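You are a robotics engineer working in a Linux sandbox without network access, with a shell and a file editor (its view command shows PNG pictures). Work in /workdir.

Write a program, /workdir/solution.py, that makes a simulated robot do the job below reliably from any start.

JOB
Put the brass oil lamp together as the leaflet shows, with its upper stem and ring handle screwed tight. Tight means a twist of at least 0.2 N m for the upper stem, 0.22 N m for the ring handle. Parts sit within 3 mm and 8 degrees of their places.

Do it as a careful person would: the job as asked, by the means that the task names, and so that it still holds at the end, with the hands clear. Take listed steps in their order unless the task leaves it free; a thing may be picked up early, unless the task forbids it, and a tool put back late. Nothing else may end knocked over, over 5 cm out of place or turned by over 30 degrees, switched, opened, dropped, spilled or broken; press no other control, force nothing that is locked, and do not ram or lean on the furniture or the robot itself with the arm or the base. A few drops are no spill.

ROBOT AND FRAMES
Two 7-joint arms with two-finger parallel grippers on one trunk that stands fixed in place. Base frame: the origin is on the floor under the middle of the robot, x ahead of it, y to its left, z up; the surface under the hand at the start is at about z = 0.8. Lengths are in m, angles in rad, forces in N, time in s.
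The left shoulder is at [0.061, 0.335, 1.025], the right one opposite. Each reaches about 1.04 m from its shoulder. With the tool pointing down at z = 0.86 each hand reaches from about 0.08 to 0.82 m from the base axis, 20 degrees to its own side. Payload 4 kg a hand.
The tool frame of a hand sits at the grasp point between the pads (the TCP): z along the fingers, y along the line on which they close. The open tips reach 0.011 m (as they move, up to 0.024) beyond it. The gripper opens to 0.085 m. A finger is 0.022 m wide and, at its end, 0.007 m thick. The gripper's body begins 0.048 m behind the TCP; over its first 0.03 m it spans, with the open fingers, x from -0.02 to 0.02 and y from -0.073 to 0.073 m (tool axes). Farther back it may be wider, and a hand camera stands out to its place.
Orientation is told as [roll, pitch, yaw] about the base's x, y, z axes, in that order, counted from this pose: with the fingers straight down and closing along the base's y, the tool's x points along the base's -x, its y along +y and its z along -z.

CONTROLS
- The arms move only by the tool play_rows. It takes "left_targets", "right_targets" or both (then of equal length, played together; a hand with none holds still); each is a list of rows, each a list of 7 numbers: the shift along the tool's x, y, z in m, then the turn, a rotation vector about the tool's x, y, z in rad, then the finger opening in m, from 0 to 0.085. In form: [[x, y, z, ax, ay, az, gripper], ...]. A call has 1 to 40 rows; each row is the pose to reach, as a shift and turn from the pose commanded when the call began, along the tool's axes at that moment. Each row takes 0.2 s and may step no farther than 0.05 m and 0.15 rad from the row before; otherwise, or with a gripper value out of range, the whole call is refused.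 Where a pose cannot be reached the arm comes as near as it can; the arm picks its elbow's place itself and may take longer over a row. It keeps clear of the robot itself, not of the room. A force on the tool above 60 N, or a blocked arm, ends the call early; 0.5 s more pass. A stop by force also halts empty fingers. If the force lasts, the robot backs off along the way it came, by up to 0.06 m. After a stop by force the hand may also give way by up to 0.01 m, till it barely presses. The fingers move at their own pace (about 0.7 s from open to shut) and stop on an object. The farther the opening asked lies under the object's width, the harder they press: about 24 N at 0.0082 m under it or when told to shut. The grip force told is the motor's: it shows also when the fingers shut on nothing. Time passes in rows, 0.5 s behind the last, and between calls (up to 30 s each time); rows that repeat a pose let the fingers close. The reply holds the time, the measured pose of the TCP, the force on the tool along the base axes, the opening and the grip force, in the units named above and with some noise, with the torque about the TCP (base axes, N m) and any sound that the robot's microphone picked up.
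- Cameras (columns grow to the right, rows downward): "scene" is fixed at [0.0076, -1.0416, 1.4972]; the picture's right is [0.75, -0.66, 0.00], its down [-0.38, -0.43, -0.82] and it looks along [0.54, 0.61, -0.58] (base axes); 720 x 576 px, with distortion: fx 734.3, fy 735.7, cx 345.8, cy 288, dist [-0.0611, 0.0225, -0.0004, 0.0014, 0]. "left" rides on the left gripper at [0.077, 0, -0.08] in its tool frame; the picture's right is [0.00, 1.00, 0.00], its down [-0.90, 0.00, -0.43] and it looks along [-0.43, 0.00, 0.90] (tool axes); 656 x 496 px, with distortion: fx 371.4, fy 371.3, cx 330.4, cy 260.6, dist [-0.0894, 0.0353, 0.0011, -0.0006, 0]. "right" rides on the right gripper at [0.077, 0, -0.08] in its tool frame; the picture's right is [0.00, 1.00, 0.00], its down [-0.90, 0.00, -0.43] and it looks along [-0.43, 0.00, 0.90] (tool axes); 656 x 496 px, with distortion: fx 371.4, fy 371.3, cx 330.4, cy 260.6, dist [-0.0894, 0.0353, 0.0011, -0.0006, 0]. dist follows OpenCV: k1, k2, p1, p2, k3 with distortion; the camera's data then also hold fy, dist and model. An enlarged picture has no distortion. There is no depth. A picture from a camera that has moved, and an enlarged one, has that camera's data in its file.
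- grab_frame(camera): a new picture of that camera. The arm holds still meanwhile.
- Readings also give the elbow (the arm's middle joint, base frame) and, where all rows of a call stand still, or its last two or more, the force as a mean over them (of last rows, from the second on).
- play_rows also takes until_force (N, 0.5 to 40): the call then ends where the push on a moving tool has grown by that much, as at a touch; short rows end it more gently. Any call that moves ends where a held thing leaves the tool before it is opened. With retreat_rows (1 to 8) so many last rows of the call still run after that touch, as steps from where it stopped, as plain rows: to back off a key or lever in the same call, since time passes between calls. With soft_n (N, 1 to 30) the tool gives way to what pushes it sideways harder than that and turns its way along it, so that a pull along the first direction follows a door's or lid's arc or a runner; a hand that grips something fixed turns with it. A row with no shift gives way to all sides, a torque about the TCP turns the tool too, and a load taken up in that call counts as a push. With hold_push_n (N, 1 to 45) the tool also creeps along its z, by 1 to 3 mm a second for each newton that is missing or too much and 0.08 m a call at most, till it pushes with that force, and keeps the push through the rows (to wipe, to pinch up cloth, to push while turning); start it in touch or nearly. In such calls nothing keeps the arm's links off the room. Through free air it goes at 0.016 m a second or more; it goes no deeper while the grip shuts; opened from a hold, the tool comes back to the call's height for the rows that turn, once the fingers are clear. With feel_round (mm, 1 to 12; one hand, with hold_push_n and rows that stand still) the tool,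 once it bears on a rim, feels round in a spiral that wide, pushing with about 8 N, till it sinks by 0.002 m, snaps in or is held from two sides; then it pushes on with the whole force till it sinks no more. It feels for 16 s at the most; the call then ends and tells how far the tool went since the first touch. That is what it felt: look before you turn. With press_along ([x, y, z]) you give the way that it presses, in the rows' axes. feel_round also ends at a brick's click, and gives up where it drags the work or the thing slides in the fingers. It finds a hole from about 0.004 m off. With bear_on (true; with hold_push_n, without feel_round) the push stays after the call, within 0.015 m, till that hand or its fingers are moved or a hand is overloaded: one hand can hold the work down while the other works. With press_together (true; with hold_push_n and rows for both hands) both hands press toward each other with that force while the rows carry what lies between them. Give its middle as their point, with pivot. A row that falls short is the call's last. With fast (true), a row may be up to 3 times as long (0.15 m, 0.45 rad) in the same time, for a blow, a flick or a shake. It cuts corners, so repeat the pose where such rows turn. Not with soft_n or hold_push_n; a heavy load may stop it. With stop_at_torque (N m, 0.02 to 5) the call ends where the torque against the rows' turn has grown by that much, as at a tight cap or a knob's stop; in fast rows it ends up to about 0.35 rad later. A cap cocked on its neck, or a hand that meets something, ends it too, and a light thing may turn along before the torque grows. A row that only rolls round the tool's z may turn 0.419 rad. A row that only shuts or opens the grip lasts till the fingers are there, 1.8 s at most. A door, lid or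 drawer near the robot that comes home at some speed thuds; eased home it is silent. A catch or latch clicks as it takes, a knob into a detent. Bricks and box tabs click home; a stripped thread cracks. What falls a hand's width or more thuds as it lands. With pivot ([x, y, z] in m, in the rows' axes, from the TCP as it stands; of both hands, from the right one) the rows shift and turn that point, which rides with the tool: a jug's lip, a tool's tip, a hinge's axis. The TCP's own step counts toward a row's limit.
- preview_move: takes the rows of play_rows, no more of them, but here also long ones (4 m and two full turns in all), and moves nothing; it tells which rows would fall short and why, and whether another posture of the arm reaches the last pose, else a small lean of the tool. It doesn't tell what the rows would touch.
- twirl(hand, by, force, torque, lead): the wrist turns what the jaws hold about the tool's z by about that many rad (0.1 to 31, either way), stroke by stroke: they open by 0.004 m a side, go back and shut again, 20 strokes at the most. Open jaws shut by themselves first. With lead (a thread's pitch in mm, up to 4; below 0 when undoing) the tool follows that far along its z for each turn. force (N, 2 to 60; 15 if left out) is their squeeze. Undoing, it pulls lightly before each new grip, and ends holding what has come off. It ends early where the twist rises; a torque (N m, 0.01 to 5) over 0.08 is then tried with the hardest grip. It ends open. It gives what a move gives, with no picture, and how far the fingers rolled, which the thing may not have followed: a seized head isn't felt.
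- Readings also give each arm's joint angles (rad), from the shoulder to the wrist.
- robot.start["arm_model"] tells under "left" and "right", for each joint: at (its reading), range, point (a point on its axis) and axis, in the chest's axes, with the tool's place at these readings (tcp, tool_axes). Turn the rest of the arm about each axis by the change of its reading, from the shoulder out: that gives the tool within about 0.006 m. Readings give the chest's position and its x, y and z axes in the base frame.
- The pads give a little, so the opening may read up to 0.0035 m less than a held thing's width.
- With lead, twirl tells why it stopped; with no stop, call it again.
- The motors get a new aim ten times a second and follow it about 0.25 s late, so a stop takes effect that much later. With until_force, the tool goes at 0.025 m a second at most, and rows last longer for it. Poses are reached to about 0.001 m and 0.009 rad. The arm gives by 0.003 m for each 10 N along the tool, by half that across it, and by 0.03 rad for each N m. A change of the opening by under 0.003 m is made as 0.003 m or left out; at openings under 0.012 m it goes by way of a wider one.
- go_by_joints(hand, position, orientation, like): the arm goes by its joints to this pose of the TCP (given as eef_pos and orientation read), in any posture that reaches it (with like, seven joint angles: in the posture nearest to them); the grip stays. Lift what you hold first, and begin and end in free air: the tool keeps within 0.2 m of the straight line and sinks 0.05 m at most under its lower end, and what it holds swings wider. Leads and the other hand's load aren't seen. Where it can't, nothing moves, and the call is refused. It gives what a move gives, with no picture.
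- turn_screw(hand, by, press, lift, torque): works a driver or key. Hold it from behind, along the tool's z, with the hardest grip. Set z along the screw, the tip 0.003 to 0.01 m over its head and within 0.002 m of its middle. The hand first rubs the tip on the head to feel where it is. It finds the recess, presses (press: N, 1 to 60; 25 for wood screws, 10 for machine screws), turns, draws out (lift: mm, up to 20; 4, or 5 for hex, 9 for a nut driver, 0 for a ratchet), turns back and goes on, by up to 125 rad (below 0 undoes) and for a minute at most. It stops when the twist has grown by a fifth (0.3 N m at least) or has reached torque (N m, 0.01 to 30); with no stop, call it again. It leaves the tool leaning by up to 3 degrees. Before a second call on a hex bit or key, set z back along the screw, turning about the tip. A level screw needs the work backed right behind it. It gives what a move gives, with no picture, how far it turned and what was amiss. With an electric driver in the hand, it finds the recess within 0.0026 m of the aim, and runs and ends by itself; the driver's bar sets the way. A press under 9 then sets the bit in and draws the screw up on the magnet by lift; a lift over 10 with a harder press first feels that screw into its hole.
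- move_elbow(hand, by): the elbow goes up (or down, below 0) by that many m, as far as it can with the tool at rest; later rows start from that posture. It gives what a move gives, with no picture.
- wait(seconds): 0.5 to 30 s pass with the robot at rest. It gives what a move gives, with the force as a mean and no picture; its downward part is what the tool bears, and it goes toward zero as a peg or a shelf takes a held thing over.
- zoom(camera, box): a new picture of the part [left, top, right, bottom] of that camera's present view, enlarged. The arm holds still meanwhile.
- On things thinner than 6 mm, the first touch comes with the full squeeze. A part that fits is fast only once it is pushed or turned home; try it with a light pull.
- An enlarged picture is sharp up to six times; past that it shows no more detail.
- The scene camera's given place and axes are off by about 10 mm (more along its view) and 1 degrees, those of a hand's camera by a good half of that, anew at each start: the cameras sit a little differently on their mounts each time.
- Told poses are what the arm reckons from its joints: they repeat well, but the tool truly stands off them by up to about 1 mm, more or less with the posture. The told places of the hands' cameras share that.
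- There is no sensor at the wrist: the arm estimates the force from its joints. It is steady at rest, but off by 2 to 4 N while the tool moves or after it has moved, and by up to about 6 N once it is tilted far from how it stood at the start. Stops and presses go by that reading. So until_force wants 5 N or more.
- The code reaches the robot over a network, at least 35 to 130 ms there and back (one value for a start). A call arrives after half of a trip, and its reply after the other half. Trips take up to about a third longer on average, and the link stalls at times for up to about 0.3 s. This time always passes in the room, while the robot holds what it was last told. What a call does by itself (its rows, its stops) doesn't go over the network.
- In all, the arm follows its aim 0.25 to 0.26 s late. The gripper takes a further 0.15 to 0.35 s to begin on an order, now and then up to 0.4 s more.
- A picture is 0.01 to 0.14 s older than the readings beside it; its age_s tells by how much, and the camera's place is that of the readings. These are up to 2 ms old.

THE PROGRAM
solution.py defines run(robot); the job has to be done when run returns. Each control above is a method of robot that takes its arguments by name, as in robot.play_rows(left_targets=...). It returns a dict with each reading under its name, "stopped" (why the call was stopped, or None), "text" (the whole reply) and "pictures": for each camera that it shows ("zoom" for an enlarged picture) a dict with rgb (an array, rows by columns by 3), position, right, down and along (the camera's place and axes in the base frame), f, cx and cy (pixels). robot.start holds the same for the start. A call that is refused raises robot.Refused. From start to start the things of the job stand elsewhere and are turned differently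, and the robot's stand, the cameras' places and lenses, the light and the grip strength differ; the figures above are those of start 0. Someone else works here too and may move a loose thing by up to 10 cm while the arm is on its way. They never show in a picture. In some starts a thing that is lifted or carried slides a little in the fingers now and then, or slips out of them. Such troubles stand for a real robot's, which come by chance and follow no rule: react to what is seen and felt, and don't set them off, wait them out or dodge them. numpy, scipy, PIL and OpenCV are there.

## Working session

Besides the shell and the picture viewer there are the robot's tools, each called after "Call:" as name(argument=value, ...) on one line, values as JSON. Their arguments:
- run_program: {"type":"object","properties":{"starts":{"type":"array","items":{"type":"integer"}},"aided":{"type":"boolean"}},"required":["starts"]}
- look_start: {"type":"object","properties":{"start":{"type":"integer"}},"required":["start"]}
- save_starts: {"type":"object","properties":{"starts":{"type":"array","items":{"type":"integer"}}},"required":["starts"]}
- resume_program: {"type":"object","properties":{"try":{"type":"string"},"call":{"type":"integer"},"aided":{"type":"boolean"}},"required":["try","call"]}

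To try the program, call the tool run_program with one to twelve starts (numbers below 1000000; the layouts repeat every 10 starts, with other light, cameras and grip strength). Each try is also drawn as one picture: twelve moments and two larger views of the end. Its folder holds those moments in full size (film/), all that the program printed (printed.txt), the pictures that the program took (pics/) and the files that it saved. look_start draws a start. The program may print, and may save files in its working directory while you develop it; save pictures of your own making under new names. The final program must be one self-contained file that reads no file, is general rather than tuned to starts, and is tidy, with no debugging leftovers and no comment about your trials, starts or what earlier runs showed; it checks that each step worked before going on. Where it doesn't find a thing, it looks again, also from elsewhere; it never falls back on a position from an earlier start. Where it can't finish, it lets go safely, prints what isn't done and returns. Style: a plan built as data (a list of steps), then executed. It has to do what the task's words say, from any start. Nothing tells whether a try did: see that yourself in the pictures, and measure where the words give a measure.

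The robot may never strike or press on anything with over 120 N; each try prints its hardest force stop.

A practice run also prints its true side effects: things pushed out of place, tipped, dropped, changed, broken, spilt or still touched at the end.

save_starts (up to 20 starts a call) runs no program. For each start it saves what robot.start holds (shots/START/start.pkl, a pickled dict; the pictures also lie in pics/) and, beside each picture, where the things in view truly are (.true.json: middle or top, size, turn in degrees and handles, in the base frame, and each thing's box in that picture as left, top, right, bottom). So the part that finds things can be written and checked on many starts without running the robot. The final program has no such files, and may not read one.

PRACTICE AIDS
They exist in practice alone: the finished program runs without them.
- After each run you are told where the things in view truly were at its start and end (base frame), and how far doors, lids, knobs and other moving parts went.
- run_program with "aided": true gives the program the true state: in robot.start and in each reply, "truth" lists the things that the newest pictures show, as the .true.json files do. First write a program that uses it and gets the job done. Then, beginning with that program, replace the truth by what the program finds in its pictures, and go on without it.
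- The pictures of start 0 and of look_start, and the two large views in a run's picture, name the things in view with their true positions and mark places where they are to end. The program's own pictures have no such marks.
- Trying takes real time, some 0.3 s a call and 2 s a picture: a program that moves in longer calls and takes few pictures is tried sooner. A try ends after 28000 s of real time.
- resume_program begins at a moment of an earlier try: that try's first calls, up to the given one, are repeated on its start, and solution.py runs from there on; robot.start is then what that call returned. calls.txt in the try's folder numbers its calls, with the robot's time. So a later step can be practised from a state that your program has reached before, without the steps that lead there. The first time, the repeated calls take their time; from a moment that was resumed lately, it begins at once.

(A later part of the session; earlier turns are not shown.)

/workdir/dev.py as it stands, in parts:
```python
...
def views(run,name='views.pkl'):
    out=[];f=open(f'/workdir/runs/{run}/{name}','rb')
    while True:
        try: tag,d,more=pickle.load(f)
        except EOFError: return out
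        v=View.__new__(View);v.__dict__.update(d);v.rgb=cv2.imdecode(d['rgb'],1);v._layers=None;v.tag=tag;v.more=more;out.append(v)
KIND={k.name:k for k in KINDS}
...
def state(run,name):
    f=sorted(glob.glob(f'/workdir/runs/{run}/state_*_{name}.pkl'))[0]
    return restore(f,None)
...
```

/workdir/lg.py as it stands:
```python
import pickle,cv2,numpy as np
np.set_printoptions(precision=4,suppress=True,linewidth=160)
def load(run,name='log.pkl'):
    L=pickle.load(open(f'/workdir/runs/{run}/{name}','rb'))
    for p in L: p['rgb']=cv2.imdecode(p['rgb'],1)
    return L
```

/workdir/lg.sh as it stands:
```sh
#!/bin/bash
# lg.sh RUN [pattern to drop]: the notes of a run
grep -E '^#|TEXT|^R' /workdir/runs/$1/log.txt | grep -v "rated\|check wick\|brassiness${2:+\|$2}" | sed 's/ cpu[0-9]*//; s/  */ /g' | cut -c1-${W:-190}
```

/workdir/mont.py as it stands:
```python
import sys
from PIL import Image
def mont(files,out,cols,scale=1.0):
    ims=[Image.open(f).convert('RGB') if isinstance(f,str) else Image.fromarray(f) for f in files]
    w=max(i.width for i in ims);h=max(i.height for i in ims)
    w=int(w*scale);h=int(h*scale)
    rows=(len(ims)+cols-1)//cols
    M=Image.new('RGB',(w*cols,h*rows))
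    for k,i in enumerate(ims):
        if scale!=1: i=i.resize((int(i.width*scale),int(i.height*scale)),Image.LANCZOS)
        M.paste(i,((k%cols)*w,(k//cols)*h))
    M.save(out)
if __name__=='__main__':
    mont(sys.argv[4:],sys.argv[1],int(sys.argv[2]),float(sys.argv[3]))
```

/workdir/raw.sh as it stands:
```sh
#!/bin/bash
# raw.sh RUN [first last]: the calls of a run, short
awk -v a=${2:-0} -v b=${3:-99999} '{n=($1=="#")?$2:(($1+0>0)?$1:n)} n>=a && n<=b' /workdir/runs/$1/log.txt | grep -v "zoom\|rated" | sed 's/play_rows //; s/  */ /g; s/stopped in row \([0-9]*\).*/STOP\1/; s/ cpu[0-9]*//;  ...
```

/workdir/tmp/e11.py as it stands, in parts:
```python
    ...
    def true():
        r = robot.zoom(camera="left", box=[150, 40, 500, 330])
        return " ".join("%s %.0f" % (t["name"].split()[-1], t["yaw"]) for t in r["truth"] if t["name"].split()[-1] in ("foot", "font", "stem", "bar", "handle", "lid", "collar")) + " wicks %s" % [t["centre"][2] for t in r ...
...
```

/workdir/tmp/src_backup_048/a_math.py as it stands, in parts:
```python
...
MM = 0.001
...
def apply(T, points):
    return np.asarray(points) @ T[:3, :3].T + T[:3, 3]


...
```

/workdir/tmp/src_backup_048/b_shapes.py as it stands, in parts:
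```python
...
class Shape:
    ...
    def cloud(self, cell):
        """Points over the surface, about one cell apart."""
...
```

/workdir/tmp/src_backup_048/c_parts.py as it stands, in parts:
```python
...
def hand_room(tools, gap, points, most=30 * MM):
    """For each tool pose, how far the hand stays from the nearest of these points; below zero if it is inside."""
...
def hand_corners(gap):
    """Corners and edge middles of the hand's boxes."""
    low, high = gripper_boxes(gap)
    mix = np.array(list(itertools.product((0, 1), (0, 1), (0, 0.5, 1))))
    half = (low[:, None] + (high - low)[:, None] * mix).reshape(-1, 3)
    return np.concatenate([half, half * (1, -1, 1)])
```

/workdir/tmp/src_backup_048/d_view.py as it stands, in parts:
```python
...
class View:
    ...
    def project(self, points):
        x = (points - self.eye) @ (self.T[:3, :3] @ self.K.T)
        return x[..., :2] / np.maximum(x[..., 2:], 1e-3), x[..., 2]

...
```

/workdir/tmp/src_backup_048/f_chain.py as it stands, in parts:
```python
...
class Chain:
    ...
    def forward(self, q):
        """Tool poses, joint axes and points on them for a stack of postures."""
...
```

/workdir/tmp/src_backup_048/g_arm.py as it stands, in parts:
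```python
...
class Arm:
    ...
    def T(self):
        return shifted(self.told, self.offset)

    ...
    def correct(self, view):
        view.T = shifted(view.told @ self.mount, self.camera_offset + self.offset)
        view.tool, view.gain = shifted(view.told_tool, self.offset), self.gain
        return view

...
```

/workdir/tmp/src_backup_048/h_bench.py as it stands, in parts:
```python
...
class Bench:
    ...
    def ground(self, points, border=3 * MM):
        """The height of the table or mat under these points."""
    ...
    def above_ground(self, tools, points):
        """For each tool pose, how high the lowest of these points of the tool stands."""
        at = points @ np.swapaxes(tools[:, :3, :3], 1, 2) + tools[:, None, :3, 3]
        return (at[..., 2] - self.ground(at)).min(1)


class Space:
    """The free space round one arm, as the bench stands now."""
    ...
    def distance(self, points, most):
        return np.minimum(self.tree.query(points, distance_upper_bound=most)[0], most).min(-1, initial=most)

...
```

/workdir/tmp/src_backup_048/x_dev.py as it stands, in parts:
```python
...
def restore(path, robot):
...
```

```bash
cd /workdir && ls runs/048_start66 | grep state | tr '\n' ' '; W=170 ./raw.sh 048_start66 672 698 | grep -v "^# .*check"; grep -n "^R" runs/048_start66/log.txt | cut -c1-160
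```

```text
state_0147_survey.pkl state_0165_s0.pkl state_0193_s1.pkl state_0219_s2.pkl state_0243_s3.pkl state_0267_s4.pkl state_0291_s5.pkl state_0314_s6.pkl state_0338_s7.pkl state_0363_s8.pkl state_0392_s9.pkl state_0401_trouble.pkl state_0468_trouble.pkl state_0546_s10.pkl state_0626_s11.pkl state_0655_s12.pkl state_0680_s13.pkl state_0696_trouble.pkl state_0728_trouble.pkl state_0821_trouble.pkl state_0919_trouble.pkl state_1016_trouble.pkl state_1115_trouble.pkl state_1204_trouble.pkl state_1305_trouble.pkl state_1402_trouble.pkl 672 t1206 l n3 [20.46 3.66 19.6 -0.17 0.91 -0.11 0. ] -> [ 605.4 69.3 1077.3] F [ 2.4 -0.8 -0.1] M [0.13 0.11 0.1 ] gap 26.1/31 
673 t1208 l n4 [-4.12 -0.6 4.38 0.23 0.22 0.12 0. ] -> [ 604.9 70.8 1071.3] F [ 3.8 -1.1 0.6] M [0.23 0.33 0.31] gap 26.1/31 
# 673 over [ 0.01 0.68 -0.03]
674 t1211 l n12 [-6.85 0.64 9.82 -0.12 -0.06 -0.11 0. ] {'until_force': 6} -> [ 604.4 69.6 1059.3] F [ 3. -3.3 -0.9] M [ 0.36 -0.03 0.4 ] gap 26.1/31 
# 674 entry False [-0.49 -0.52 -8.03]
675 t1212 l n4 [-6.73 -0.66 9.66 -0.12 -0.06 -0.11 0. ] {'until_force': 10} -> [ 604.7 70.4 1047.8] F [ 1.9 -0.7 1.3] M [0.28 0.02 0.21] gap 26.1/31 
# 675 slide False [-0.19 0.28 2.27]
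677 t1214 l n1 [g45.] -> [ 604.9 70.4 1047.9] F [ 3.5 -2. 0.2] M [0.34 0.06 0.2 ] gap 44.9/0 
678 t1215 l n4 [ 0.73 0.27 -44.99 0. 0. 0. 45. ] -> [ 580.9 80.1 1085.1] F [ 2.3 -2.6 -0.5] M [ 0.22 -0.02 0.3 ] gap 44.9/0 
# 680 slid [-0.43 0.53 0. ]
# 680 CHECKPOINT s13
# 680 plan ring handle 2 1 None
# 680 plan ring handle 2 4 right 7.44 w22 | tilt 17 az -3 camz 0.29 open 40 c 0.94 | tilt 16 az 50 camz 0.28 open 40 c 5.81
# 680 plan ring handle 1 4 right 5.27 w38 | tilt 65 az -17 camz 0.91 open 56 c 1.83 | tilt 39 az -71 camz -0.59 open 56 c 0.40
681 t1228 go_by_joints l {'position': [0.521, 0.283, 1.153]} -> [ 521.2 283.2 1152.4] F [ 3.8 -3.2 1.2] M [0.47 0.24 0.12] gap 44.9/0 
682 t1229 r n1 [g56.34] -> [ 520.5 -142.6 1152.6] F [ 0.4 -0.2 0.2] M [0.19 0.03 0.11] gap 56.9/0 
683 t1234 go_by_joints r {'position': [0.651, -0.198, 0.936]} -> [ 650.9 -197.4 936. ] F [ 1.6 -0.2 1.4] M [0.05 0.26 0.07] gap 56.9/0 
684 t1238 go_by_joints r {'position': [0.635, -0.26, 0.895]} -> [ 635. -259.5 894.8] F [ 1.1 -0.2 1.9] M [-0.08 0.33 0.02] gap 56.9/0 
685 t1239 r n2 [-36.84 -0.28 17. 0.08 -0.23 0.06 56.34] -> [ 635.2 -259.8 853.7] F [0.8 0.7 3.1] M [0.03 0.44 0.02] gap 56.9/0 
686 t1240 r n1 [ 1.21 0.76 -0.39 -0.05 0.29 -0.22 56.34] -> [ 635.2 -261.3 854.9] F [1.4 0.4 2.1] M [-0.08 0.52 0.03] gap 56.9/0 
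# 687 pick ring handle right [0.9] [249.] [-0.25 -0.58 -0.18] 0.01
688 t1240 r n1 [-0.24 -0.06 -0.25 0.2 0. 0.06 56.34] -> [ 635.2 -261.3 855. ] F [1.3 0.4 2.1] M [-0.07 0.51 0.04] gap 56.9/0 
689 t1243 r n9 [-0.34 -0.22 44.79 0.2 0. 0.06 56.34] {'until_force': 12} -> [ 673.4 -272.5 836.2] F [ 0.9 -0.2 1.6] M [-0.12 0.28 0.1 ] gap 56.9/0 
690 t1244 r n1 [g0.] -> [ 673.4 -272.7 836.3] F [ 0.6 -0.3 1.8] M [-0.12 0.29 0.09] gap 37.8/31 
# 690 gripped 37.80 38.34 31.3
691 t1246 r n5 [ 31.39 0.56 -14.64 0. 0. 0. 0. ] -> [ 673.6 -272.8 871.3] F [ 1.1 -0.2 2.6] M [0.04 0.48 0.07] gap 37.8/30 
692 t1248 r n5 [116.31 2.06 -54.29 0.08 0.04 0.01 0. ] -> [ 673.3 -273.4 998.8] F [-0.4 -0.2 1.1] M [-0.08 0.28 0.2 ] gap 37.8/31 
R go_by_joints r {'position': [0.663, -0.184, 1.031]} REFUSED it found no way there; nothing moved
693 t1252 r n13 [ 14.75 -82.35 -45.51 13.16 -35.44 67.58 0. ] -> [ 662.5 -183.9 1031. ] F [-0.4 -1.2 0.5] M [0.16 0.07 0.13] gap 37.8/31 
R go_by_joints r {'position': [0.521, -0.143, 1.152]} REFUSED it found no way there; nothing moved
694 t1256 r n14 [ -91.78 -17. -166.41 -25.02 -25.18 57.45 0. ] -> [ 520.9 -143.4 1153. ] F [ 1.6 -1.1 -0.5] M [0.25 0.12 0.3 ] gap 37.8/31 
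695 t1260 go_by_joints r {'position': [0.737, -0.047, 1.187]} -> [ 737.2 -46.7 1186.7] F [ 0.6 -0.9 2.4] M [-0.21 0.37 0.17] gap 37.8/31 
R go_by_joints r {'position': [0.563, 0.093, 0.977]} REFUSED it found no way there; nothing moved
696 t1264 r n15 [-166.7 256.08 23.81 -14.68 -48.44 -74.67 0. ] -> [ 591.8 98.7 1049.7] F [-0.6 -0.3 2.8] M [0.04 0.18 0.19] gap 37.8/31 STOP15
 TEXT heard: thud | stops so far: 1, the hardest at 88 N
# 696 SETBACK mount the ring handle the right arm was stopped: STOP15
# 696 CHECKPOINT trouble
697 t1266 r n2 [ 24.23 -20.88 -24. -0.01 0.02 0.04 0. ] -> [ 593.8 97.8 1088.9] F [ 2.3 0.5 -1.1] M [0.16 0.23 0.26] gap 37.8/31 
 TEXT heard: thud | stops so far: 1, the hardest at 88 N
R go_by_joints r {'position': [0.595, 0.061, 1.095]} REFUSED it found no way there; nothing moved
698 t1272 r n27 [ -7.38 16.36 -32.36 -7.72 -52.14 -160. 0. ] -> [ 596.6 61. 1094.9] F [ 1. -0.1 0.4] M [0.02 0.2 0.09] gap 37.8/31 
 TEXT heard: thud, thud, thud | stops so far: 1, the hardest at 88 N
209:R go_by_joints l {'position': [0.609, 0.081, 1.017]} REFUSED it found no way there; nothing moved
248:R go_by_joints l {'position': [0.609, 0.078, 1.015]} REFUSED it found no way there; nothing moved
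700:R go_by_joints r {'position': [0.921, -0.136, 0.958]} REFUSED it found no way there; nothing moved
938:R go_by_joints r {'position': [0.663, -0.184, 1.031]} REFUSED it found no way there; nothing moved
940:R go_by_joints r {'position': [0.521, -0.143, 1.152]} REFUSED it found no way there; nothing moved
943:R go_by_joints r {'position': [0.563, 0.093, 0.977]} REFUSED it found no way there; nothing moved
950:R go_by_joints r {'position': [0.595, 0.061, 1.095]} REFUSED it found no way there; nothing moved
```

```bash
cd /workdir && cat src/m_look.py
```

```text
# ---------------------------------------------------------------- the survey, and close looks at single parts

SURVEY = ((0.52, 0.42, 0, 35), (0.69, 0.40, -25, 30), (0.70, 0.22, 0, 30), (0.61, 0.03, -25, 27),
          (0.50, 0.02, 45, 35), (0.55, 0.20, 80, 15), (0.45, 0.20, 0, 55), (0.56, 0.30, -70, 20))
SURVEY_HEIGHT, PARKED = 0.33, (0.40, 0.45, 0.36)


def survey_poses(bench, arm):
    side = SIDE[arm.hand]
    return [tool_pose((x, y * side, bench.table + SURVEY_HEIGHT), yaw * side * DEG, tilt * DEG) for x, y, yaw, tilt in SURVEY]


def survey(bench, arms):
    """Pictures the table in pairs from many sides, sets the cameras by that and maps what stands there."""
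    for arm in arms.values():
        parked = tool_pose(np.multiply(PARKED, (1, SIDE[arm.hand], 1)) + bench.table * UP, 0, 25 * DEG)
        arm.line(shifted(arm.T, (parked - arm.T)[:3, 3] * (0, 0, 1)), 0.04)
        arm.rest = posture_for(arm, parked)
    firsts, seconds = [], []
    for arm in arms.values():
        make_way(bench, arm.other)
        for tool in survey_poses(bench, arm):
            q = posture_for(arm, tool)
            if q is not None:
                go_evenly(arm, q)
                firsts.append(arm.frame())
                arm.line(arm.T @ pose(p=0.04 * SIDE[arm.hand] * EY), 0.04)
                seconds.append(arm.frame())
                keep(firsts[-1], "survey"), keep(seconds[-1], "survey")  # dev
    bench.table = calibrate(arms, firsts, bench.table)
    for arm in arms.values():
        balance(arm, firsts, bench.table)
    clouds = [stereo_points(a, arms[b.hand].correct(b)) for a, b in zip(firsts, seconds)]
    bench.mats, bench.edge = find_mats(firsts, bench.table), find_edge(clouds, bench.table)
    relief = find_relief(firsts, clouds, bench.table)
    bench.clutter = clutter_points(bench, relief)
    take_stock(bench, arms, firsts, 4)
    bench.clutter = clutter_points(bench, relief)


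def search(bench, arms, lost):
    """Pictures the table anew, strikes off what no longer lies where it did, and looks for all that is missing."""
    wide = []
    for arm in sorted(arms.values(), key=lambda arm: -effort(arm.q, arm.rest)):
        get_ready(bench, arm)
        for tool in survey_poses(bench, arm):
            postures = (posture_for(arm, shifted(tool, rise * UP)) for rise in (0.0, 0.05))
            if look_from(bench, arm, (q for q in postures if q is not None and Space(bench, arm).room(q[None])[0] > Space.MARGIN)):
                wide.append(arm.frame())
                keep(wide[-1], "wide")  # dev
    for thing in bench.loose:
        thing.lost = thing not in [arm.load for arm in arms.values()] and brassiness(thing, wide) < 0.45
        note("brassiness", thing.kind.name, brassiness(thing, wide))  # dev
    bench.drop_lost()
    take_stock(bench, arms, wide, 4, [site_of(thing) for thing in lost if thing.host])


def site_of(thing):
    return Site(thing.middle, max(0.05, thing.kind.shape.radius + 0.012), [thing.kind])


def find_again(bench, arms, thing):
    """Looks afresh at a thing that may have rolled or toppled."""
    bench.things.remove(thing)
    take_stock(bench, arms, [], 2, [site_of(thing)])


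def brassiness(thing, views):
    """How much like brass these views show the place of a thing."""
    points = apply(thing.T, thing.kind.shape.cloud(3 * MM))
    samples = [view.brass[tuple(uv[view.inside(uv)].astype(int).T[::-1])] for view in views for uv in [view.project(points)[0]]]
    brass, shown = np.concatenate(samples).sum(0) + 255.0
    return brass / shown


def get_ready(bench, arm):
    """Clears the way and the sight for an arm that is to look about."""
    make_way(bench, arm.other)
    if not arm.load:
        arm.fingers(WIDE_OPEN)


def take_stock(bench, arms, wide, rounds, hints=()):
    """Has close looks where wide pictures hint at missing parts, and notes those that are there."""
    seen = []
    for _ in range(rounds):
        sites = [next((old for old in seen if np.linalg.norm(old.centre - site.centre) < 8 * MM and site.kinds[0] in old.kinds), site)
                 for site in find_sites(bench, wide, bench.missing)]
        sites = [site for site in (*hints, *sites) if site not in seen or (site.verdict[2] > 0.3 and len(site.views) < 6)]
        sites = sites[:len(bench.missing) + 1]
        note("sites", len(sites), [k.name for k in bench.missing])  # dev
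        examine(bench, arms, sites)
        seen = accept(bench, sites + [site for site in seen if site not in sites])
        if not bench.missing or not sites:
            break


def shows(bench, arm, point, radius):
    """Whether a hand's camera has the ball about a point in its picture, clear of the fingers and of tall things."""
    camera = arm.T @ CAMERA
    x = apply(inv(camera), point)
    fingers = apply(inv(CAMERA), finger_shape(round(arm.gap / MM)).cloud(4 * MM))
    tall = bench.clutter[np.linalg.norm(bench.clutter - point, axis=1) > 2 * radius + 0.03]
    in_the_way = cKDTree(np.linspace(point, camera[:3, 3], 40)).query(tall, distance_upper_bound=0.02)[0] < 0.6 * radius
    return ((np.abs(x[:2]) + radius < x[2] * np.array([0.85, 0.62])).all() and in_the_way.sum() < 6
            and angle_between(fingers, x).min() * x[2] > radius)


def examine(bench, arms, sites):
    """Takes close pictures of each site from sides that are new to it."""
    def novelty(site, towards):
        return np.min([angle_between(towards, view.eye - site.centre) for view in site.views] + [towards[..., 0] + 9], 0)

    middle = np.mean([T[1, 3] for _, T in bench.mats] or [0.0])
    wanted = {site: max(3, len(site.views) + 2) for site in sites}
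    for arm in sorted(arms.values(), key=lambda arm: -effort(arm.q, arm.rest)):
        own = [site for site in sites if (site.centre[1] > middle) == (arm.hand == "left")]
        while own := [site for site in own if len(site.views) < wanted[site]]:
            seed = min(own, key=lambda site: (len(site.views), np.linalg.norm(site.centre - np.mean([s.centre for s in own], 0))))
            had = len(seed.views)
            get_ready(bench, arm)
            look_from(bench, arm, vantages(
                bench, arm, seed.centre, 0.04, (0.33, 0.38, 0.28) if len(own) > 2 else (0.26, 0.32, 0.38),
                lambda towards: 2 * np.abs(towards[:, 2] - 0.72) + 4 * ramp(novelty(seed, towards), 65 * DEG, 15 * DEG)))
            for site in own:
                towards = unit((arm.T @ CAMERA)[:3, 3] - site.centre)
                if shows(bench, arm, site.centre, min(0.5 * site.radius, 0.04)) and novelty(site, towards) > 22 * DEG:
                    site.views.append(arm.zoom(site.centre, site.radius))
                    keep(site.views[-1], "site", centre=site.centre, radius=site.radius, kinds=[k.name for k in site.kinds])  # dev
            own = [site for site in own if site is not seed or len(site.views) > had]


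def zoom_on(arm, points, border=8 * MM):
    """An enlarged picture that holds these points."""
    centre = (points.min(0) + points.max(0)) / 2
    return arm.zoom(centre, 1.1 * np.linalg.norm(points - centre, axis=1).max() + border)


def grounded(bench, kind, R, middle):
    """The pose in which a part so turned rests on the table or mat with its middle over a point."""
    T = pose(R, middle - R @ kind.shape.middle)
    low = apply(T, kind.shape.vertices)
    return shifted(T, UP * (bench.ground(low, 0.0) - low[:, 2]).max())
```

```bash
cd /workdir && cat > tmp/t51.py <<'E'
from dev import *
b,arms=restore('runs/048_start66/state_0696_trouble.pkl',None)
a=arms['right']
for i,q in enumerate(a.trail[-5:]):
    print(i,q, a.chain.forward(q[None])[0][0][:3,3]*1000)
goal=a.shunned[-1]
print('goal',goal,a.chain.forward(goal[None])[0][0][:3,3]*1000, b.missing)
sp=Space(b,a)
def comps(q):
    tools, spine = a.chain.forward(q)[0], a.chain.spine(q)
    load = sp.load @ np.swapaxes(tools[:, :3, :3], 1, 2) + tools[:, None, :3, 3]
    return np.array([hand_room(tools, sp.gap, sp.points), sp.distance(load, 0.03),
                       b.above_ground(tools, np.r_[hand_corners(sp.gap), sp.load]) - sp.headroom,
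                       sp.distance(spine, 0.1) - 0.06, (spine[..., 2] - b.ground(spine)).min(1) - 0.06]).T*1000
print(comps(np.array(a.trail[-4:]+[goal])))
qs=np.linspace(a.trail[-1],goal,15)
print(np.c_[a.chain.forward(qs)[0][:,:3,3]*1000,comps(qs)])
print(a.q, a.other.T[:3,3])
E
python3 -m tmp.t51
```

```text
0 [-0.131  0.166 -0.049  1.693 -0.918  1.147 -1.538] [ 520.7475 -143.2573 1152.3809]
1 [ 0.188  0.792 -0.368  2.208 -0.852 -1.203  0.349] [ 635.3006 -260.0421  895.3353]
2 [ 0.147  0.86  -0.316  2.114 -0.759 -1.141  0.353] [ 673.3997 -272.3835  872.0923]
3 [ 0.113  0.529 -0.353  2.065 -1.016 -0.876  0.663] [ 673.0897 -273.3777  998.8234]
4 [-0.97   0.862 -1.836  1.662 -2.642 -0.892  0.436] [ 520.5036 -143.2242 1153.2023]
goal [ 0.3366  0.8759 -0.3907  1.3272  0.9627  1.3885  0.541 ] [ 611.8556 -219.5393  888.8433] []
[[ 30.      30.      60.7073  40.     314.1758]
 [ 15.4878  30.      37.3918  40.     292.2046]
 [ 30.      30.     164.1228  40.     420.2558]
 [ 30.      30.     299.9716  40.     433.7892]
 [ 30.      30.      29.983   40.     269.362 ]]
[[ 520.5036 -143.2242 1153.2023   30.       30.      299.9716   40.      433.7892]
 [ 603.3114 -145.1234 1146.1641   30.       30.      291.3093   40.      433.702 ]
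 [ 669.255  -138.0755 1153.2563   30.       30.      298.7647   40.      433.5932]
 [ 714.3922 -116.5928 1168.3891   30.       30.      306.9888   40.      432.4912]
 [ 736.1076  -79.1709 1182.6998   30.       30.      308.0841   40.      412.4038]
 [ 733.8486  -29.2729 1186.4841   30.       30.      306.7025   40.      392.553 ]
 [ 709.8579   24.9029 1171.6334   30.       30.      302.9004   40.      373.2343]
 [ 669.5837   71.9975 1133.9959   30.       30.      270.968    40.      340.7362]
 [ 621.434   100.1621 1075.0311    7.2989   30.      224.7043   40.      323.3369]
 [ 575.6657  100.213  1002.2372   -9.66     10.7322  163.6932   40.      307.3003]
 [ 542.4551   68.4339  928.1016  -15.7221   12.5525   92.9884   40.      292.8727]
 [ 529.5071    8.188   867.6877    2.0558   27.3549   22.638    40.      280.279 ]
 [ 539.8176  -70.2387  835.3416   -4.0931    2.7932  -19.5603   40.      269.7195]
 [ 570.3004 -151.6731  841.271     1.7647   10.2859  -24.0833   40.      275.3666]
 [ 611.8556 -219.5393  888.8433   30.       30.       29.983    40.      269.362 ]]
[-0.014  0.712 -0.672  1.382 -0.541  0.675  0.641] [0.5204 0.2829 1.1523]
```

```bash
cd /workdir && ./lg.sh 048_start60 | cut -c1-170 | awk '/CHECKPOINT s0/{exit} {print}' | head -60; W=150 ./raw.sh 048_start67 392 400
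```

```text
# 74 sites 17 (lamp foot oil font drip pan shade bar lamp shade lamp shade font lid upper stem ring handle baluster brass bead fluted collar wick holder wick holder wick 
# 143 CHECKPOINT survey
# 143 spot [559.25 -90. 800.28] [650.16 -59.54 800.3 ] (-0.00 0.45)
# 143 plan font lid 24 4 left 1.79 w20 | tilt 0 az -104 camz 0.00 open 38 c 0.40 | tilt 0 az 0 camz 0.00 open 38 c 0.73
# 150 pick font lid left [0.88] [266.] [-0.97 0.07 0.01] 0.00
# 153 gripped 19.20 20.00 21.7
# 161 sites 1 (font lid)
# 173 plan lamp foot 24 1 right 0.40 w8 | tilt 35 az 50 camz 0.57 open 26 c 0.17 | tilt 35 az 60 camz 0.57 open 26 c 0.19
# 180 pick lamp foot right [0.93] [392.] [-0.61 -0.94 -0. ] -0.00
# 183 gripped 8.10 7.80 21.7
# 191 slid [0.37 0.04 0. ]
# 191 check lamp foot [0.07 0.11] [637. 391.] [0.38 0.04 0.21] [-0. -0. -0.]
# 199 slid [0.52 0.28 0. ]
# 199 check lamp foot [0.15 0.16 0.11] [654. 654. 587.] [0.53 0.29 0.02] [-0. -0. -0.]
# 199 SETBACK stand the lamp foot not in its seat: lamp foot
# 199 CHECKPOINT trouble
# 240 sites 3 (lamp foot wick holder)
# 263 spot [559.25 -90. 800.28] [581.94 -59.74 800.79] (-0.00 0.45)
# 263 plan lamp foot 24 1 left 0.31 w8 | tilt 35 az -55 camz 0.57 open 26 c 0.13 | tilt 35 az -60 camz 0.57 open 26 c 0.14
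# 270 pick lamp foot left [0.89] [394.] [-1.14 -0.63 -0.03] 0.00
# 273 gripped 8.10 7.80 21.8
# 281 slid [ 0.41 1.17 -0. ]
# 281 check lamp foot [0.11 0.21] [381. 655.] [ 0.42 1.2 -0.09] [-0. -0. -0.]
# 291 slid [-0.07 0.11 -0. ]
# 291 check lamp foot [0.2 0.18 0.14] [653. 652. 592.] [-0.07 0.12 -0.02] [ 0. -0. -0.]
# 291 SETBACK stand the lamp foot not in its seat: lamp foot
# 291 CHECKPOINT trouble
# 332 sites 4 (lamp foot wick holder wick holder)
# 359 spot [559.25 -90. 800.28] [562.15 -69.08 800.54] (-0.00 0.45)
# 359 plan lamp foot 24 1 right 0.50 w8 | tilt 0 az -85 camz -0.00 open 26 c 0.06 | tilt 0 az 0 camz 0.00 open 26 c 0.05
# 363 pick lamp foot right [0.86] [586.] [-0.77 -1.37 0.01] -0.00
# 366 gripped 8.10 7.80 21.8
# 374 slid [-0.85 -0.37 0. ]
# 374 check lamp foot [0.11 0.24] [658. 574.] [-0.87 -0.38 0.05] [-0. -0. -0.]
# 383 slid [1.73 0.03 0. ]
# 383 check lamp foot [0.31 0.2 0.18] [654. 655. 592.] [1.77 0.03 0.41] [-0. 0. -0.]
# 383 SETBACK stand the lamp foot not in its seat: lamp foot
# 383 CHECKPOINT trouble
# 424 sites 3 (lamp foot wick holder)
# 448 spot [559.25 -90. 800.28] [565.36 -75.45 800.69] (-0.00 0.45)
# 448 plan lamp foot 24 1 right 0.64 w8 | tilt 35 az 110 camz -0.57 open 26 c 0.15 | tilt 35 az 120 camz -0.57 open 26 c 0.15
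# 452 pick lamp foot right [0.85] [618.] [-2. 1.29 -0.02] 0.00
# 455 gripped 8.10 7.80 21.7
# 463 slid [-2.65 4.92 -0. ]
# 463 check lamp foot [0.87 0.44] [593. 556.] [-0.07 0.13 -0.36] [-0. 0. -0.]
392 t622 r n1 [g32.2] -> [ 589.7 -42.6 1023.7] F [-1.6 -1.3 1.7] M [ 0.11 -0.36 -0.06] gap 32.5/0 
393 t624 r n2 [ -0.41 -0.21 -39.97 -0.03 0. -0.07 32.2 ] -> [ 589.8 -42.6 1063.4] F [-1.3 -1.5 0.5] M [ 0.14 -0.37 -0.04] gap 32.5/0 
394 t627 r n14 [ 30.44 362.33 127.52 -14.96 2.04 9.54 32.2 ] -> [ 797.4 -341.2 934.8] F [-1.3 0.5 1.1] M [-0.09 -0.31 0. ] gap 32.5/0 
395 t628 r n3 [-0.68 -1.05 60.97 0.17 -0.13 0.46 32.2 ] -> [ 804.5 -353.7 875.6] F [-1.2 -0.4 -0.5] M [-0.01 -0.36 -0.03] gap 32.5/0 
396 t629 r n1 [ 0.58 0.33 -0.15 0.19 0.1 -0.01 32.2 ] -> [ 806. -353.2 876.1] F [-2.5 -1.1 -0.4] M [ 0.12 -0.61 0.11] gap 32.5/0 
# 397 pick upper stem right [0.75] [273.] [ 0.29 0.09 -0.04] -0.01
398 t630 r n1 [-0.71 0.17 0.3 0.02 -0.01 -0.03 32.2 ] -> [ 805.3 -354.2 875.9] F [-1.7 -1. 0.6] M [ 0.13 -0.41 0.1 ] gap 32.5/0 
399 t633 r n9 [ 0.3 -0.56 44.98 0.13 -0.01 -0.03 32.2 ] {'until_force': 12} -> [ 810.5 -361.8 842. ] F [-2.5 -0.2 2.1] M [-0.14 -0.45 0.15] gap 32.5/0
# 399 SETBACK mount the upper stem the fingers met something on the way to the upper stem
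# 399 CHECKPOINT trouble
400 t634 r n4 [ 0.22 -0.17 -45. 0. 0. 0. 32.2 ] -> [ 803.4 -351.6 885. ] F [-1.5 -0.9 1.5] M [ 0.17 -0.37 0.06] gap 32.5/0 
```

```bash
cd /workdir && W=150 ./raw.sh 048_start60 181 190; W=150 ./raw.sh 048_start60 364 373;  W=150 ./raw.sh 048_start68 150 170 | grep -v "^#"; for s in 61 62 63 64 65 66 67 68 69; do ./lg.sh 048_start$s | awk '/CHECKPOINT s0/{exit} {print}' | grep "spot\|slid\|gripped 8\|SETB" | tr '\n' ' '; echo; done
```

```text
181 t290 r n1 [-0.81 -0.13 -0.87 0.19 0.36 0.19 25.8 ] -> [628.5 -85.5 982.1] F [ 3.1 0. -2.1] M [0.19 0.41 0.08] gap 26.4/0 
182 t292 r n10 [-0.28 0.15 45.1 -0.21 -0.21 -0.14 25.8 ] {'until_force': 12} -> [644.7 -66.3 944.9] F [ 0.7 1.6 -2.7] M [0.04 0.1 0.01] gap 26.4/0 
183 t293 r n1 [g0.] -> [644.4 -66.3 944.7] F [-0.6 1.8 -3.1] M [ 0. 0.04 -0.07] gap 8.1/22 
# 183 gripped 8.10 7.80 21.7
184 t295 r n5 [ 20.35 0.09 -28.94 0. 0. 0. 0. ] -> [644.6 -66.4 979.7] F [ 1.9 1.2 -13.7] M [-0.09 0.33 -0.01] gap 8.1/21 
185 t296 r n4 [-64.82 -49.58 -45.79 5.67 0.11 -7.88 0. ] -> [559.8 -95.3 990.8] F [4.9 1.4 0.5] M [-0.02 -0.26 -0.07] gap 9.3/22 
186 t297 r n1 [-8.45 -3.51 7.05 1.36 -0.93 0.33 0. ] -> [557.4 -95.3 986.5] F [ 5.6 1.2 10.4] M [ 0.18 -0.16 0.14] gap 9.9/21 
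187 t298 r n22 [-25.72 -1.53 33.78 0.34 -0.3 0.25 0. ] {'until_force': 7} -> [559. -93.8 988.6] F [ 3.8 3.2 -4.8] M [0.09 0.37 0.16] gap 7.7/21 STOP4
188 t301 r n1 [g25.8] -> [558.8 -93.2 989.5] F [ 0.9 2.2 -0.3] M [-0.27 0.19 0.03] gap 26.4/0 
189 t302 r n4 [ 0.14 0.73 -44.99 0. 0. 0. 25.8 ] -> [ 545.1 -118.3 1020.2] F [ 1. 0.2 -1.8] M [-0.05 0.24 0.1 ] gap 26.4/0 
364 t697 r n1 [-1.38 0.11 0.7 0.15 -0.14 -0.29 25.8 ] -> [562.3 -68. 991.9] F [-0.7 -0.9 -0.7] M [0.09 0.06 0. ] gap 26.0/0 
365 t700 r n9 [ 0.11 0.84 44.39 -0.25 0.15 0.12 25.8 ] {'until_force': 12} -> [563.3 -69.1 947.4] F [-2. 0.6 -0.7] M [-0.06 -0.19 0. ] gap 26.0/0 
366 t701 r n1 [g0.] -> [562.4 -68.5 947.6] F [-3. 2.2 -2.5] M [-0.24 0.07 -0.16] gap 8.1/22 
# 366 gripped 8.10 7.80 21.8
367 t702 r n5 [ -0.14 0.14 -34.9 0. 0. 0. 0. ] -> [563. -69.1 984. ] F [-2.5 0.7 -8.5] M [ 0.02 -0.1 -0.12] gap 7.7/22 
368 t703 r n2 [-16.03 9.27 2.18 0.22 0.14 -10.18 0. ] -> [558.8 -82.7 988.4] F [-1. 5.5 -0.5] M [0.17 0.24 0.01] gap 7.7/21 
369 t704 r n1 [-3.75 3.91 6.09 -0.4 -0.69 0.03 0. ] -> [560. -84.7 988.9] F [-2.9 7.5 9.1] M [ 0.41 0.12 -0.08] gap 8.1/22 
370 t706 r n22 [-3.03 1.73 42.64 0.11 -0.63 0.42 0. ] {'until_force': 7} -> [561.3 -82.3 987.8] F [-0.3 3.2 -8.5] M [0.05 0.02 0.08] gap 7.7/22 STOP4
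371 t708 r n1 [g25.8] -> [560.9 -82.8 988.7] F [-1.1 0.3 -1.4] M [-0.14 -0.01 0.02] gap 26.4/0 
372 t709 r n4 [ 0.76 0.04 -44.99 0. 0. 0. 25.8 ] -> [ 560.9 -82.6 1032.7] F [-1.2 -0.1 -1.7] M [0.12 0.14 0.09] gap 26.4/0 
150 t217 go_by_joints l {'position': [0.521, 0.11, 0.986]} -> [521.6 110. 986.1] F [-1.5 -0.8 -0.2] M [ 0.13 -0.15 0.1 ] gap 25.6/0 
151 t220 go_by_joints l {'position': [0.665, 0.096, 0.981]} -> [664.8 96. 981.3] F [-0.8 -1.8 -0.3] M [ 0.23 -0.14 0.12] gap 25.6/0 
152 t220 l n1 [ 0.5 0.1 -0.26 0.12 -0.09 -0.07 25.8 ] -> [664.4 95.8 981.5] F [-0.7 -1.7 -0.4] M [ 0.22 -0.14 0.11] gap 25.6/0 
154 t221 l n1 [ 1.61 1.15 0.72 0.08 -0.09 -0.17 25.8 ] -> [665.6 93.4 982.8] F [-0.6 -1.6 -1.2] M [ 0.2 -0.23 0.01] gap 25.6/0 
155 t224 l n10 [-1.02 0.12 45.38 -0.11 0.14 0.26 25.8 ] {'until_force': 12} -> [685. 77.9 944.6] F [-1.4 -0.8 0.1] M [ 0.15 -0.41 0.2 ] gap 25.6/0 
156 t225 l n1 [g0.] -> [684.3 77. 944.7] F [-2.1 -2.4 -0.1] M [ 0.07 -0.33 0.17] gap 8.1/22 
157 t228 l n5 [ 20.13 0.12 -28.92 0. 0. 0. 0. ] -> [684.4 78.2 980.3] F [ 0.1 -1.6 -14.3] M [ 0.28 -0.19 0.1 ] gap 8.1/22 
158 t229 l n5 [ 68.15 0.5 -99.62 -0.03 0.03 -0.08 0. ] -> [ 683.3 78.4 1100.3] F [ -0.3 -1.6 -14.4] M [ 0.25 -0.2 0.17] gap 8.1/22 
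159 t233 go_by_joints l {'position': [0.603, 0.126, 0.98]} -> [603.2 125.4 981.1] F [ 0. -0.5 -12.7] M [ 0.21 -0.27 0.21] gap 8.1/22 
160 t234 l n1 [-0.32 -0.36 0.17 -0.07 -0.01 0.26 0. ] -> [603.6 126.3 980.1] F [ 0.1 -0.7 -13. ] M [ 0.22 -0.28 0.17] gap 8.1/22 
161 t238 l n18 [-19.87 0.32 29.21 0.34 0.11 -0.16 0. ] {'until_force': 7} -> [602.8 125.4 949. ] F [ 0.9 0.4 -10.7] M [ 0.15 -0.24 0.11] gap 8.1/22 ST
162 t240 l n1 [g25.8] -> [603.5 125.2 947.9] F [-0.3 0.2 0.1] M [ 0.12 -0.18 0.1 ] gap 25.6/0 
163 t242 l n4 [ 0.1 -0.18 -45. 0. 0. 0. 25.8 ] -> [590.2 148.2 985.1] F [-0.9 -0.3 -1.5] M [ 0. -0.37 -0.09] gap 25.6/0 
166 t247 l n1 [g50.5] -> [590.4 148.2 984.8] F [-0.9 -0.3 -1.4] M [ 0. -0.36 -0.09] gap 50.8/0 
167 t250 go_by_joints l {'position': [0.582, 0.351, 0.919]} -> [582.1 350.9 918.4] F [-0.3 0.1 -1.2] M [-0.17 -0.16 0.02] gap 50.8/0 
168 t252 l n2 [-27.47 0.75 28.05 0.29 0.09 -0.03 50.5 ] -> [580.6 350.5 879.3] F [-0.9 -0.4 0.2] M [ 0.16 -0.37 0.2 ] gap 50.8/0 
169 t252 l n1 [ 0.05 -1.29 0.14 -0.45 -0.19 -0.03 50.5 ] -> [582.1 350.5 879.5] F [-0.7 -1. -0.7] M [ 0.13 -0.33 0.22] gap 50.8/0 
# 207 spot [587.16 -35. 800.37] [699.25 -9.93 799.61] (0.00 0.50) # 225 slid [-0.2 -2.36 -0. ] 
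# 144 spot [592.19 -40. 800.52] [711.04 -25.93 800.49] (-0.00 0.50) # 188 gripped 8.20 7.80 27.4 # 196 slid [-0.24 -0.77 0. ] 
# 145 spot [559.76 -40. 800.4 ] [673.98 -19.68 799.47] (-0.00 0.45) # 155 gripped 8.00 7.80 36.5 # 163 slid [ 1.08 -2.86 0. ] 
# 148 spot [607.69 -90. 800.04] [699.8 -64.36 799.9 ] (0.01 0.50) # 167 slid [ 2.49 -0.45 0. ] 
# 172 spot [561.13 95. 800.57] [644.12 80.98 801.47] (-0.00 0.45) # 180 gripped 8.10 7.80 33.6 # 188 slid [-1.4 1.26 0. ] 
# 147 spot [608.7 70. 800.47] [700.04 40.62 801.09] (0.00 0.50) # 156 gripped 8.20 7.80 30.8 # 165 slid [ 0.6 -1.3 0. ] 
# 148 spot [591.74 -40. 800.27] [650.31 -16.55 799.08] (-0.00 0.50) # 156 gripped 8.10 7.80 39.9 # 164 slid [ 0.05 -3.84 -0. ] 
# 147 spot [606.56 120. 800.55] [689.74 75.17 799.71] (0.00 0.50) # 156 gripped 8.10 7.80 21.5 # 165 slid [-0.16 1.34 0. ] 
# 150 spot [560.54 70. 800.36] [685.67 33.34 801.85] (-0.01 0.45) # 168 slid [ 1.21 -1.01 0. ] 
```

```bash
cd /workdir && cat tmp/v.py; O=1 python3 -m tmp.v 048_start67 close 397 600 3 0.6
```

```text
"""montage of kept views: run tag(s) first_call last_call [cols] [scale]; O=1 overlays expected, O=2 fitted"""
from dev import *
run,tags,a,b=sys.argv[1:5];cols=int(sys.argv[5]) if sys.argv[5:] else 4;sc=float(sys.argv[6]) if sys.argv[6:] else .55
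ims=[];O=os.environ.get('O')
for v in views(run):
    if v.tag in tags.split(',') and int(a)<=v.more['call']<=int(b):
        m=v.more;bodies=[(KIND[m['kind']].shape,m['T'])] if 'kind' in m and O else []
        if 'host' in m and bodies: bodies.append((KIND[m['host']].shape,m['H']))
        others=[(KIND[n].shape,T) for n,T in m.get('others',[])]
        if 'fitted' in m and O: bodies,others=[(KIND[n].shape,T) for n,T in m['fitted']],[]
        im=overlay(v,bodies,others,flip=v.T[2,1]>0)
        cv2.putText(im,'%d %s %s'%(m['call'],v.tag,v.hand[0]),(5,30),0,1,(255,0,0),2);ims.append(im)
mont(ims,'tmp/o.png',cols,sc)
```

View /workdir/tmp/o.png

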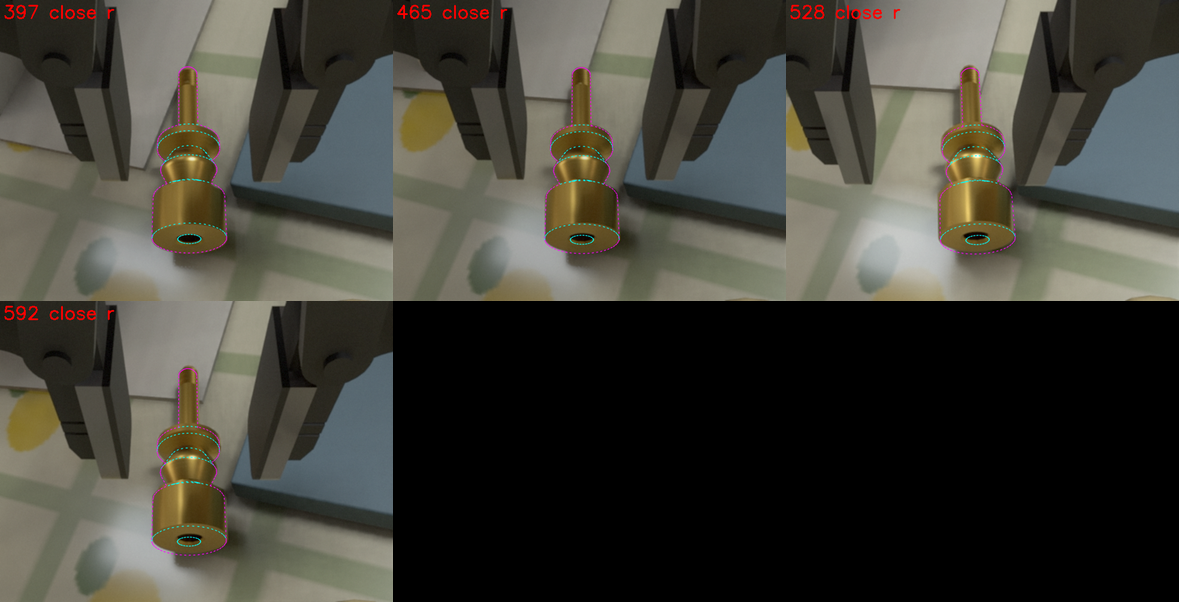

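```bash
cd /workdir && cat > tmp/t52.py <<'E'
from dev import *
b,arms=restore('runs/048_start67/state_0391_s9.pkl',None)
c=b.clutter
ims=[]
for v in views('048_start67'):
    if v.tag=='survey' and v.hand=='right':
        v=arms['right'].correct(v)
        im=v.rgb.copy()
        uv,z=v.project(c)[:2]
        for p,P in zip(uv,c):
            if np.all(np.abs(p)<2000): cv2.circle(im,tuple(p.astype(int).tolist()),1,(255,0,int(np.clip((P[2]-.8)*800,0,255))),-1)
        ims.append(im)
mont(ims[::2][:4]+[cv2.imread('runs/048_start67/film/'+sorted(os.listdir('runs/048_start67/film'))[k])[...,::-1].copy() for k in (0,5)],'tmp/o.png',3,.7)
r=c[c[:,1]<-0.3]; print(len(c),r.min(0),r.max(0))
for t in json.load(open('shots/7/pics/000_scene.true.json'))['things']:
    if t['name'] not in KIND: print(t)
E
python3 -m tmp.t52; grep -n "def find_relief" -A62 src/i_survey.py
```

```text
4048 [ 0.605  -0.635   0.8003] [ 0.935  -0.305   1.0803]
175:def find_relief(views, clouds, table, cell=0.01):
176-    """The height of whatever stands on the table, over a grid."""
177-    shape = (*(FIELD_SIZE / cell).round().astype(int), 40)
178-    corner = np.r_[FIELD_ORIGIN, table]
179-    hits, passed = np.zeros((2, *shape), np.int8)
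180-    for points in clouds:
181-        hits += np.histogramdd(points, shape, np.c_[corner, corner + cell * np.array(shape)])[0] >= 5
182-    hits = np.where(hits > 0, ndimage.maximum_filter(hits, 3), 0)
183-    voxels = corner + cell * (np.argwhere(hits) + 0.5)
184-    for view, points in zip(views, clouds):
185-        uv, depth = view.project(points)
186-        nearest = np.full(view.size // 4 + 1, np.inf)
187-        np.minimum.at(nearest, tuple((uv[view.inside(uv)] // 4).astype(int).T), depth[view.inside(uv)])
188-        uv, depth = view.project(voxels)
189-        behind = ndimage.minimum_filter(nearest, 4)[tuple(np.clip(uv // 4, 0, view.size // 4).astype(int).T)]
190-        passed[hits > 0] += view.inside(uv) & np.isfinite(behind) & (behind > depth + 0.025)
191-    solid = hits > 2 * passed
192-    labels = ndimage.label(ndimage.binary_dilation(solid, np.ones((3, 3, 3))))[0]
193-    solid &= (np.bincount(labels[solid], minlength=labels.max() + 1) >= 12)[labels]
194-    return ndimage.grey_closing(np.where(solid.any(2), (39.5 - solid[..., ::-1].argmax(2)) * cell, 0), 3)
195-
196-
197-def clutter_points(bench, relief, cell=0.01):
198-    """Points over the things in the relief that are neither mats nor parts of the lamp."""
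199-    at = np.dstack([field_points(cell) + cell / 2, bench.table + relief])
200-    tall = at[..., 2] > np.maximum(bench.ground(at, 0.015), bench.table) + 0.018
201-    parts = cKDTree(np.concatenate([np.empty((0, 3))] + [apply(thing.T, thing.kind.shape.cloud(6 * MM)) for thing in bench.things]))
202-    tall &= parts.query(at, distance_upper_bound=0.03)[0] > 0.022
203-    labels = ndimage.label(tall, np.ones((3, 3)))[0]
204-    tall &= np.bincount(labels.ravel())[labels] >= 5
205-    height = np.where(tall, relief + cell / 2, 0)
206-    low = np.maximum(ndimage.minimum_filter(height, 3), cell / 2)
207-    columns = [np.c_[np.tile(spot[:2], (len(z), 1)), bench.table + z]
208-               for spot, a, b in zip(at[tall], low[tall], height[tall]) for z in [np.arange(b, a - cell / 2, -cell)]]
209-    return np.concatenate([np.empty((0, 3)), *columns])
```

View /workdir/tmp/o.png

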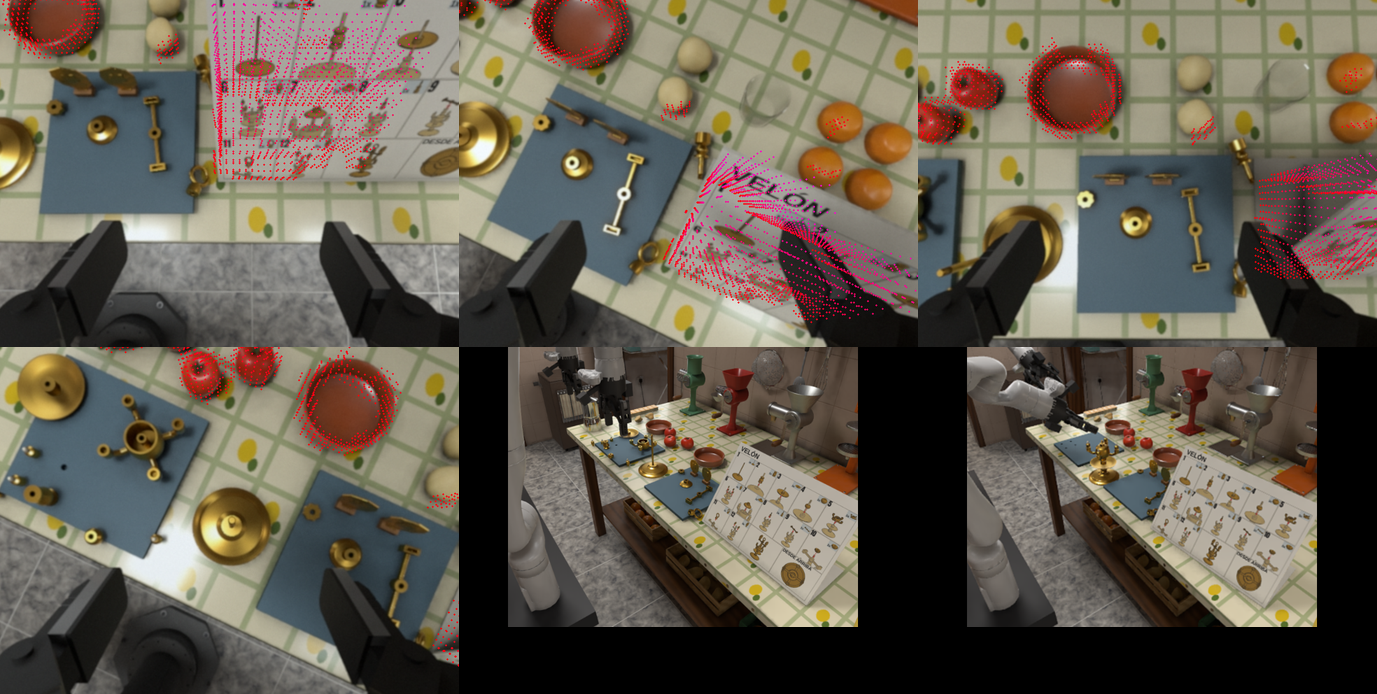

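```bash
cd /workdir && cat > tmp/t53.py <<'E'
from dev import *
ims=[]
for s in range(60,70):
    b,arms=state('048_start%d'%s,'survey')
    im=np.zeros((300,560,3),np.uint8)
    px=lambda P:(int((0.7-P[1])*400),int((1.1-P[0])*400))
    c=b.clutter[np.argsort(b.clutter[:,2])]
    for P in c:
        col=cv2.applyColorMap(np.uint8([[np.clip((P[2]-.8)*850,0,255)]]),cv2.COLORMAP_JET)[0,0][::-1].tolist()
        u,v=px(P);cv2.rectangle(im,(u-2,v-2),(u+2,v+2),col,-1)
    for sh,T in b.mats:
        for P in apply(T,sh.cloud(4*MM)): cv2.circle(im,px(P),0,(60,60,60))
    for t in b.things:
        for P in apply(t.T,t.kind.shape.cloud(3*MM)): cv2.circle(im,px(P),0,(255,220,120))
    cv2.putText(im,str(s),(5,25),0,.8,(255,255,255),2);ims.append(im)
mont(ims,'tmp/o.png',3,.85)
E
python3 -m tmp.t53
```

```text
(no output)
```

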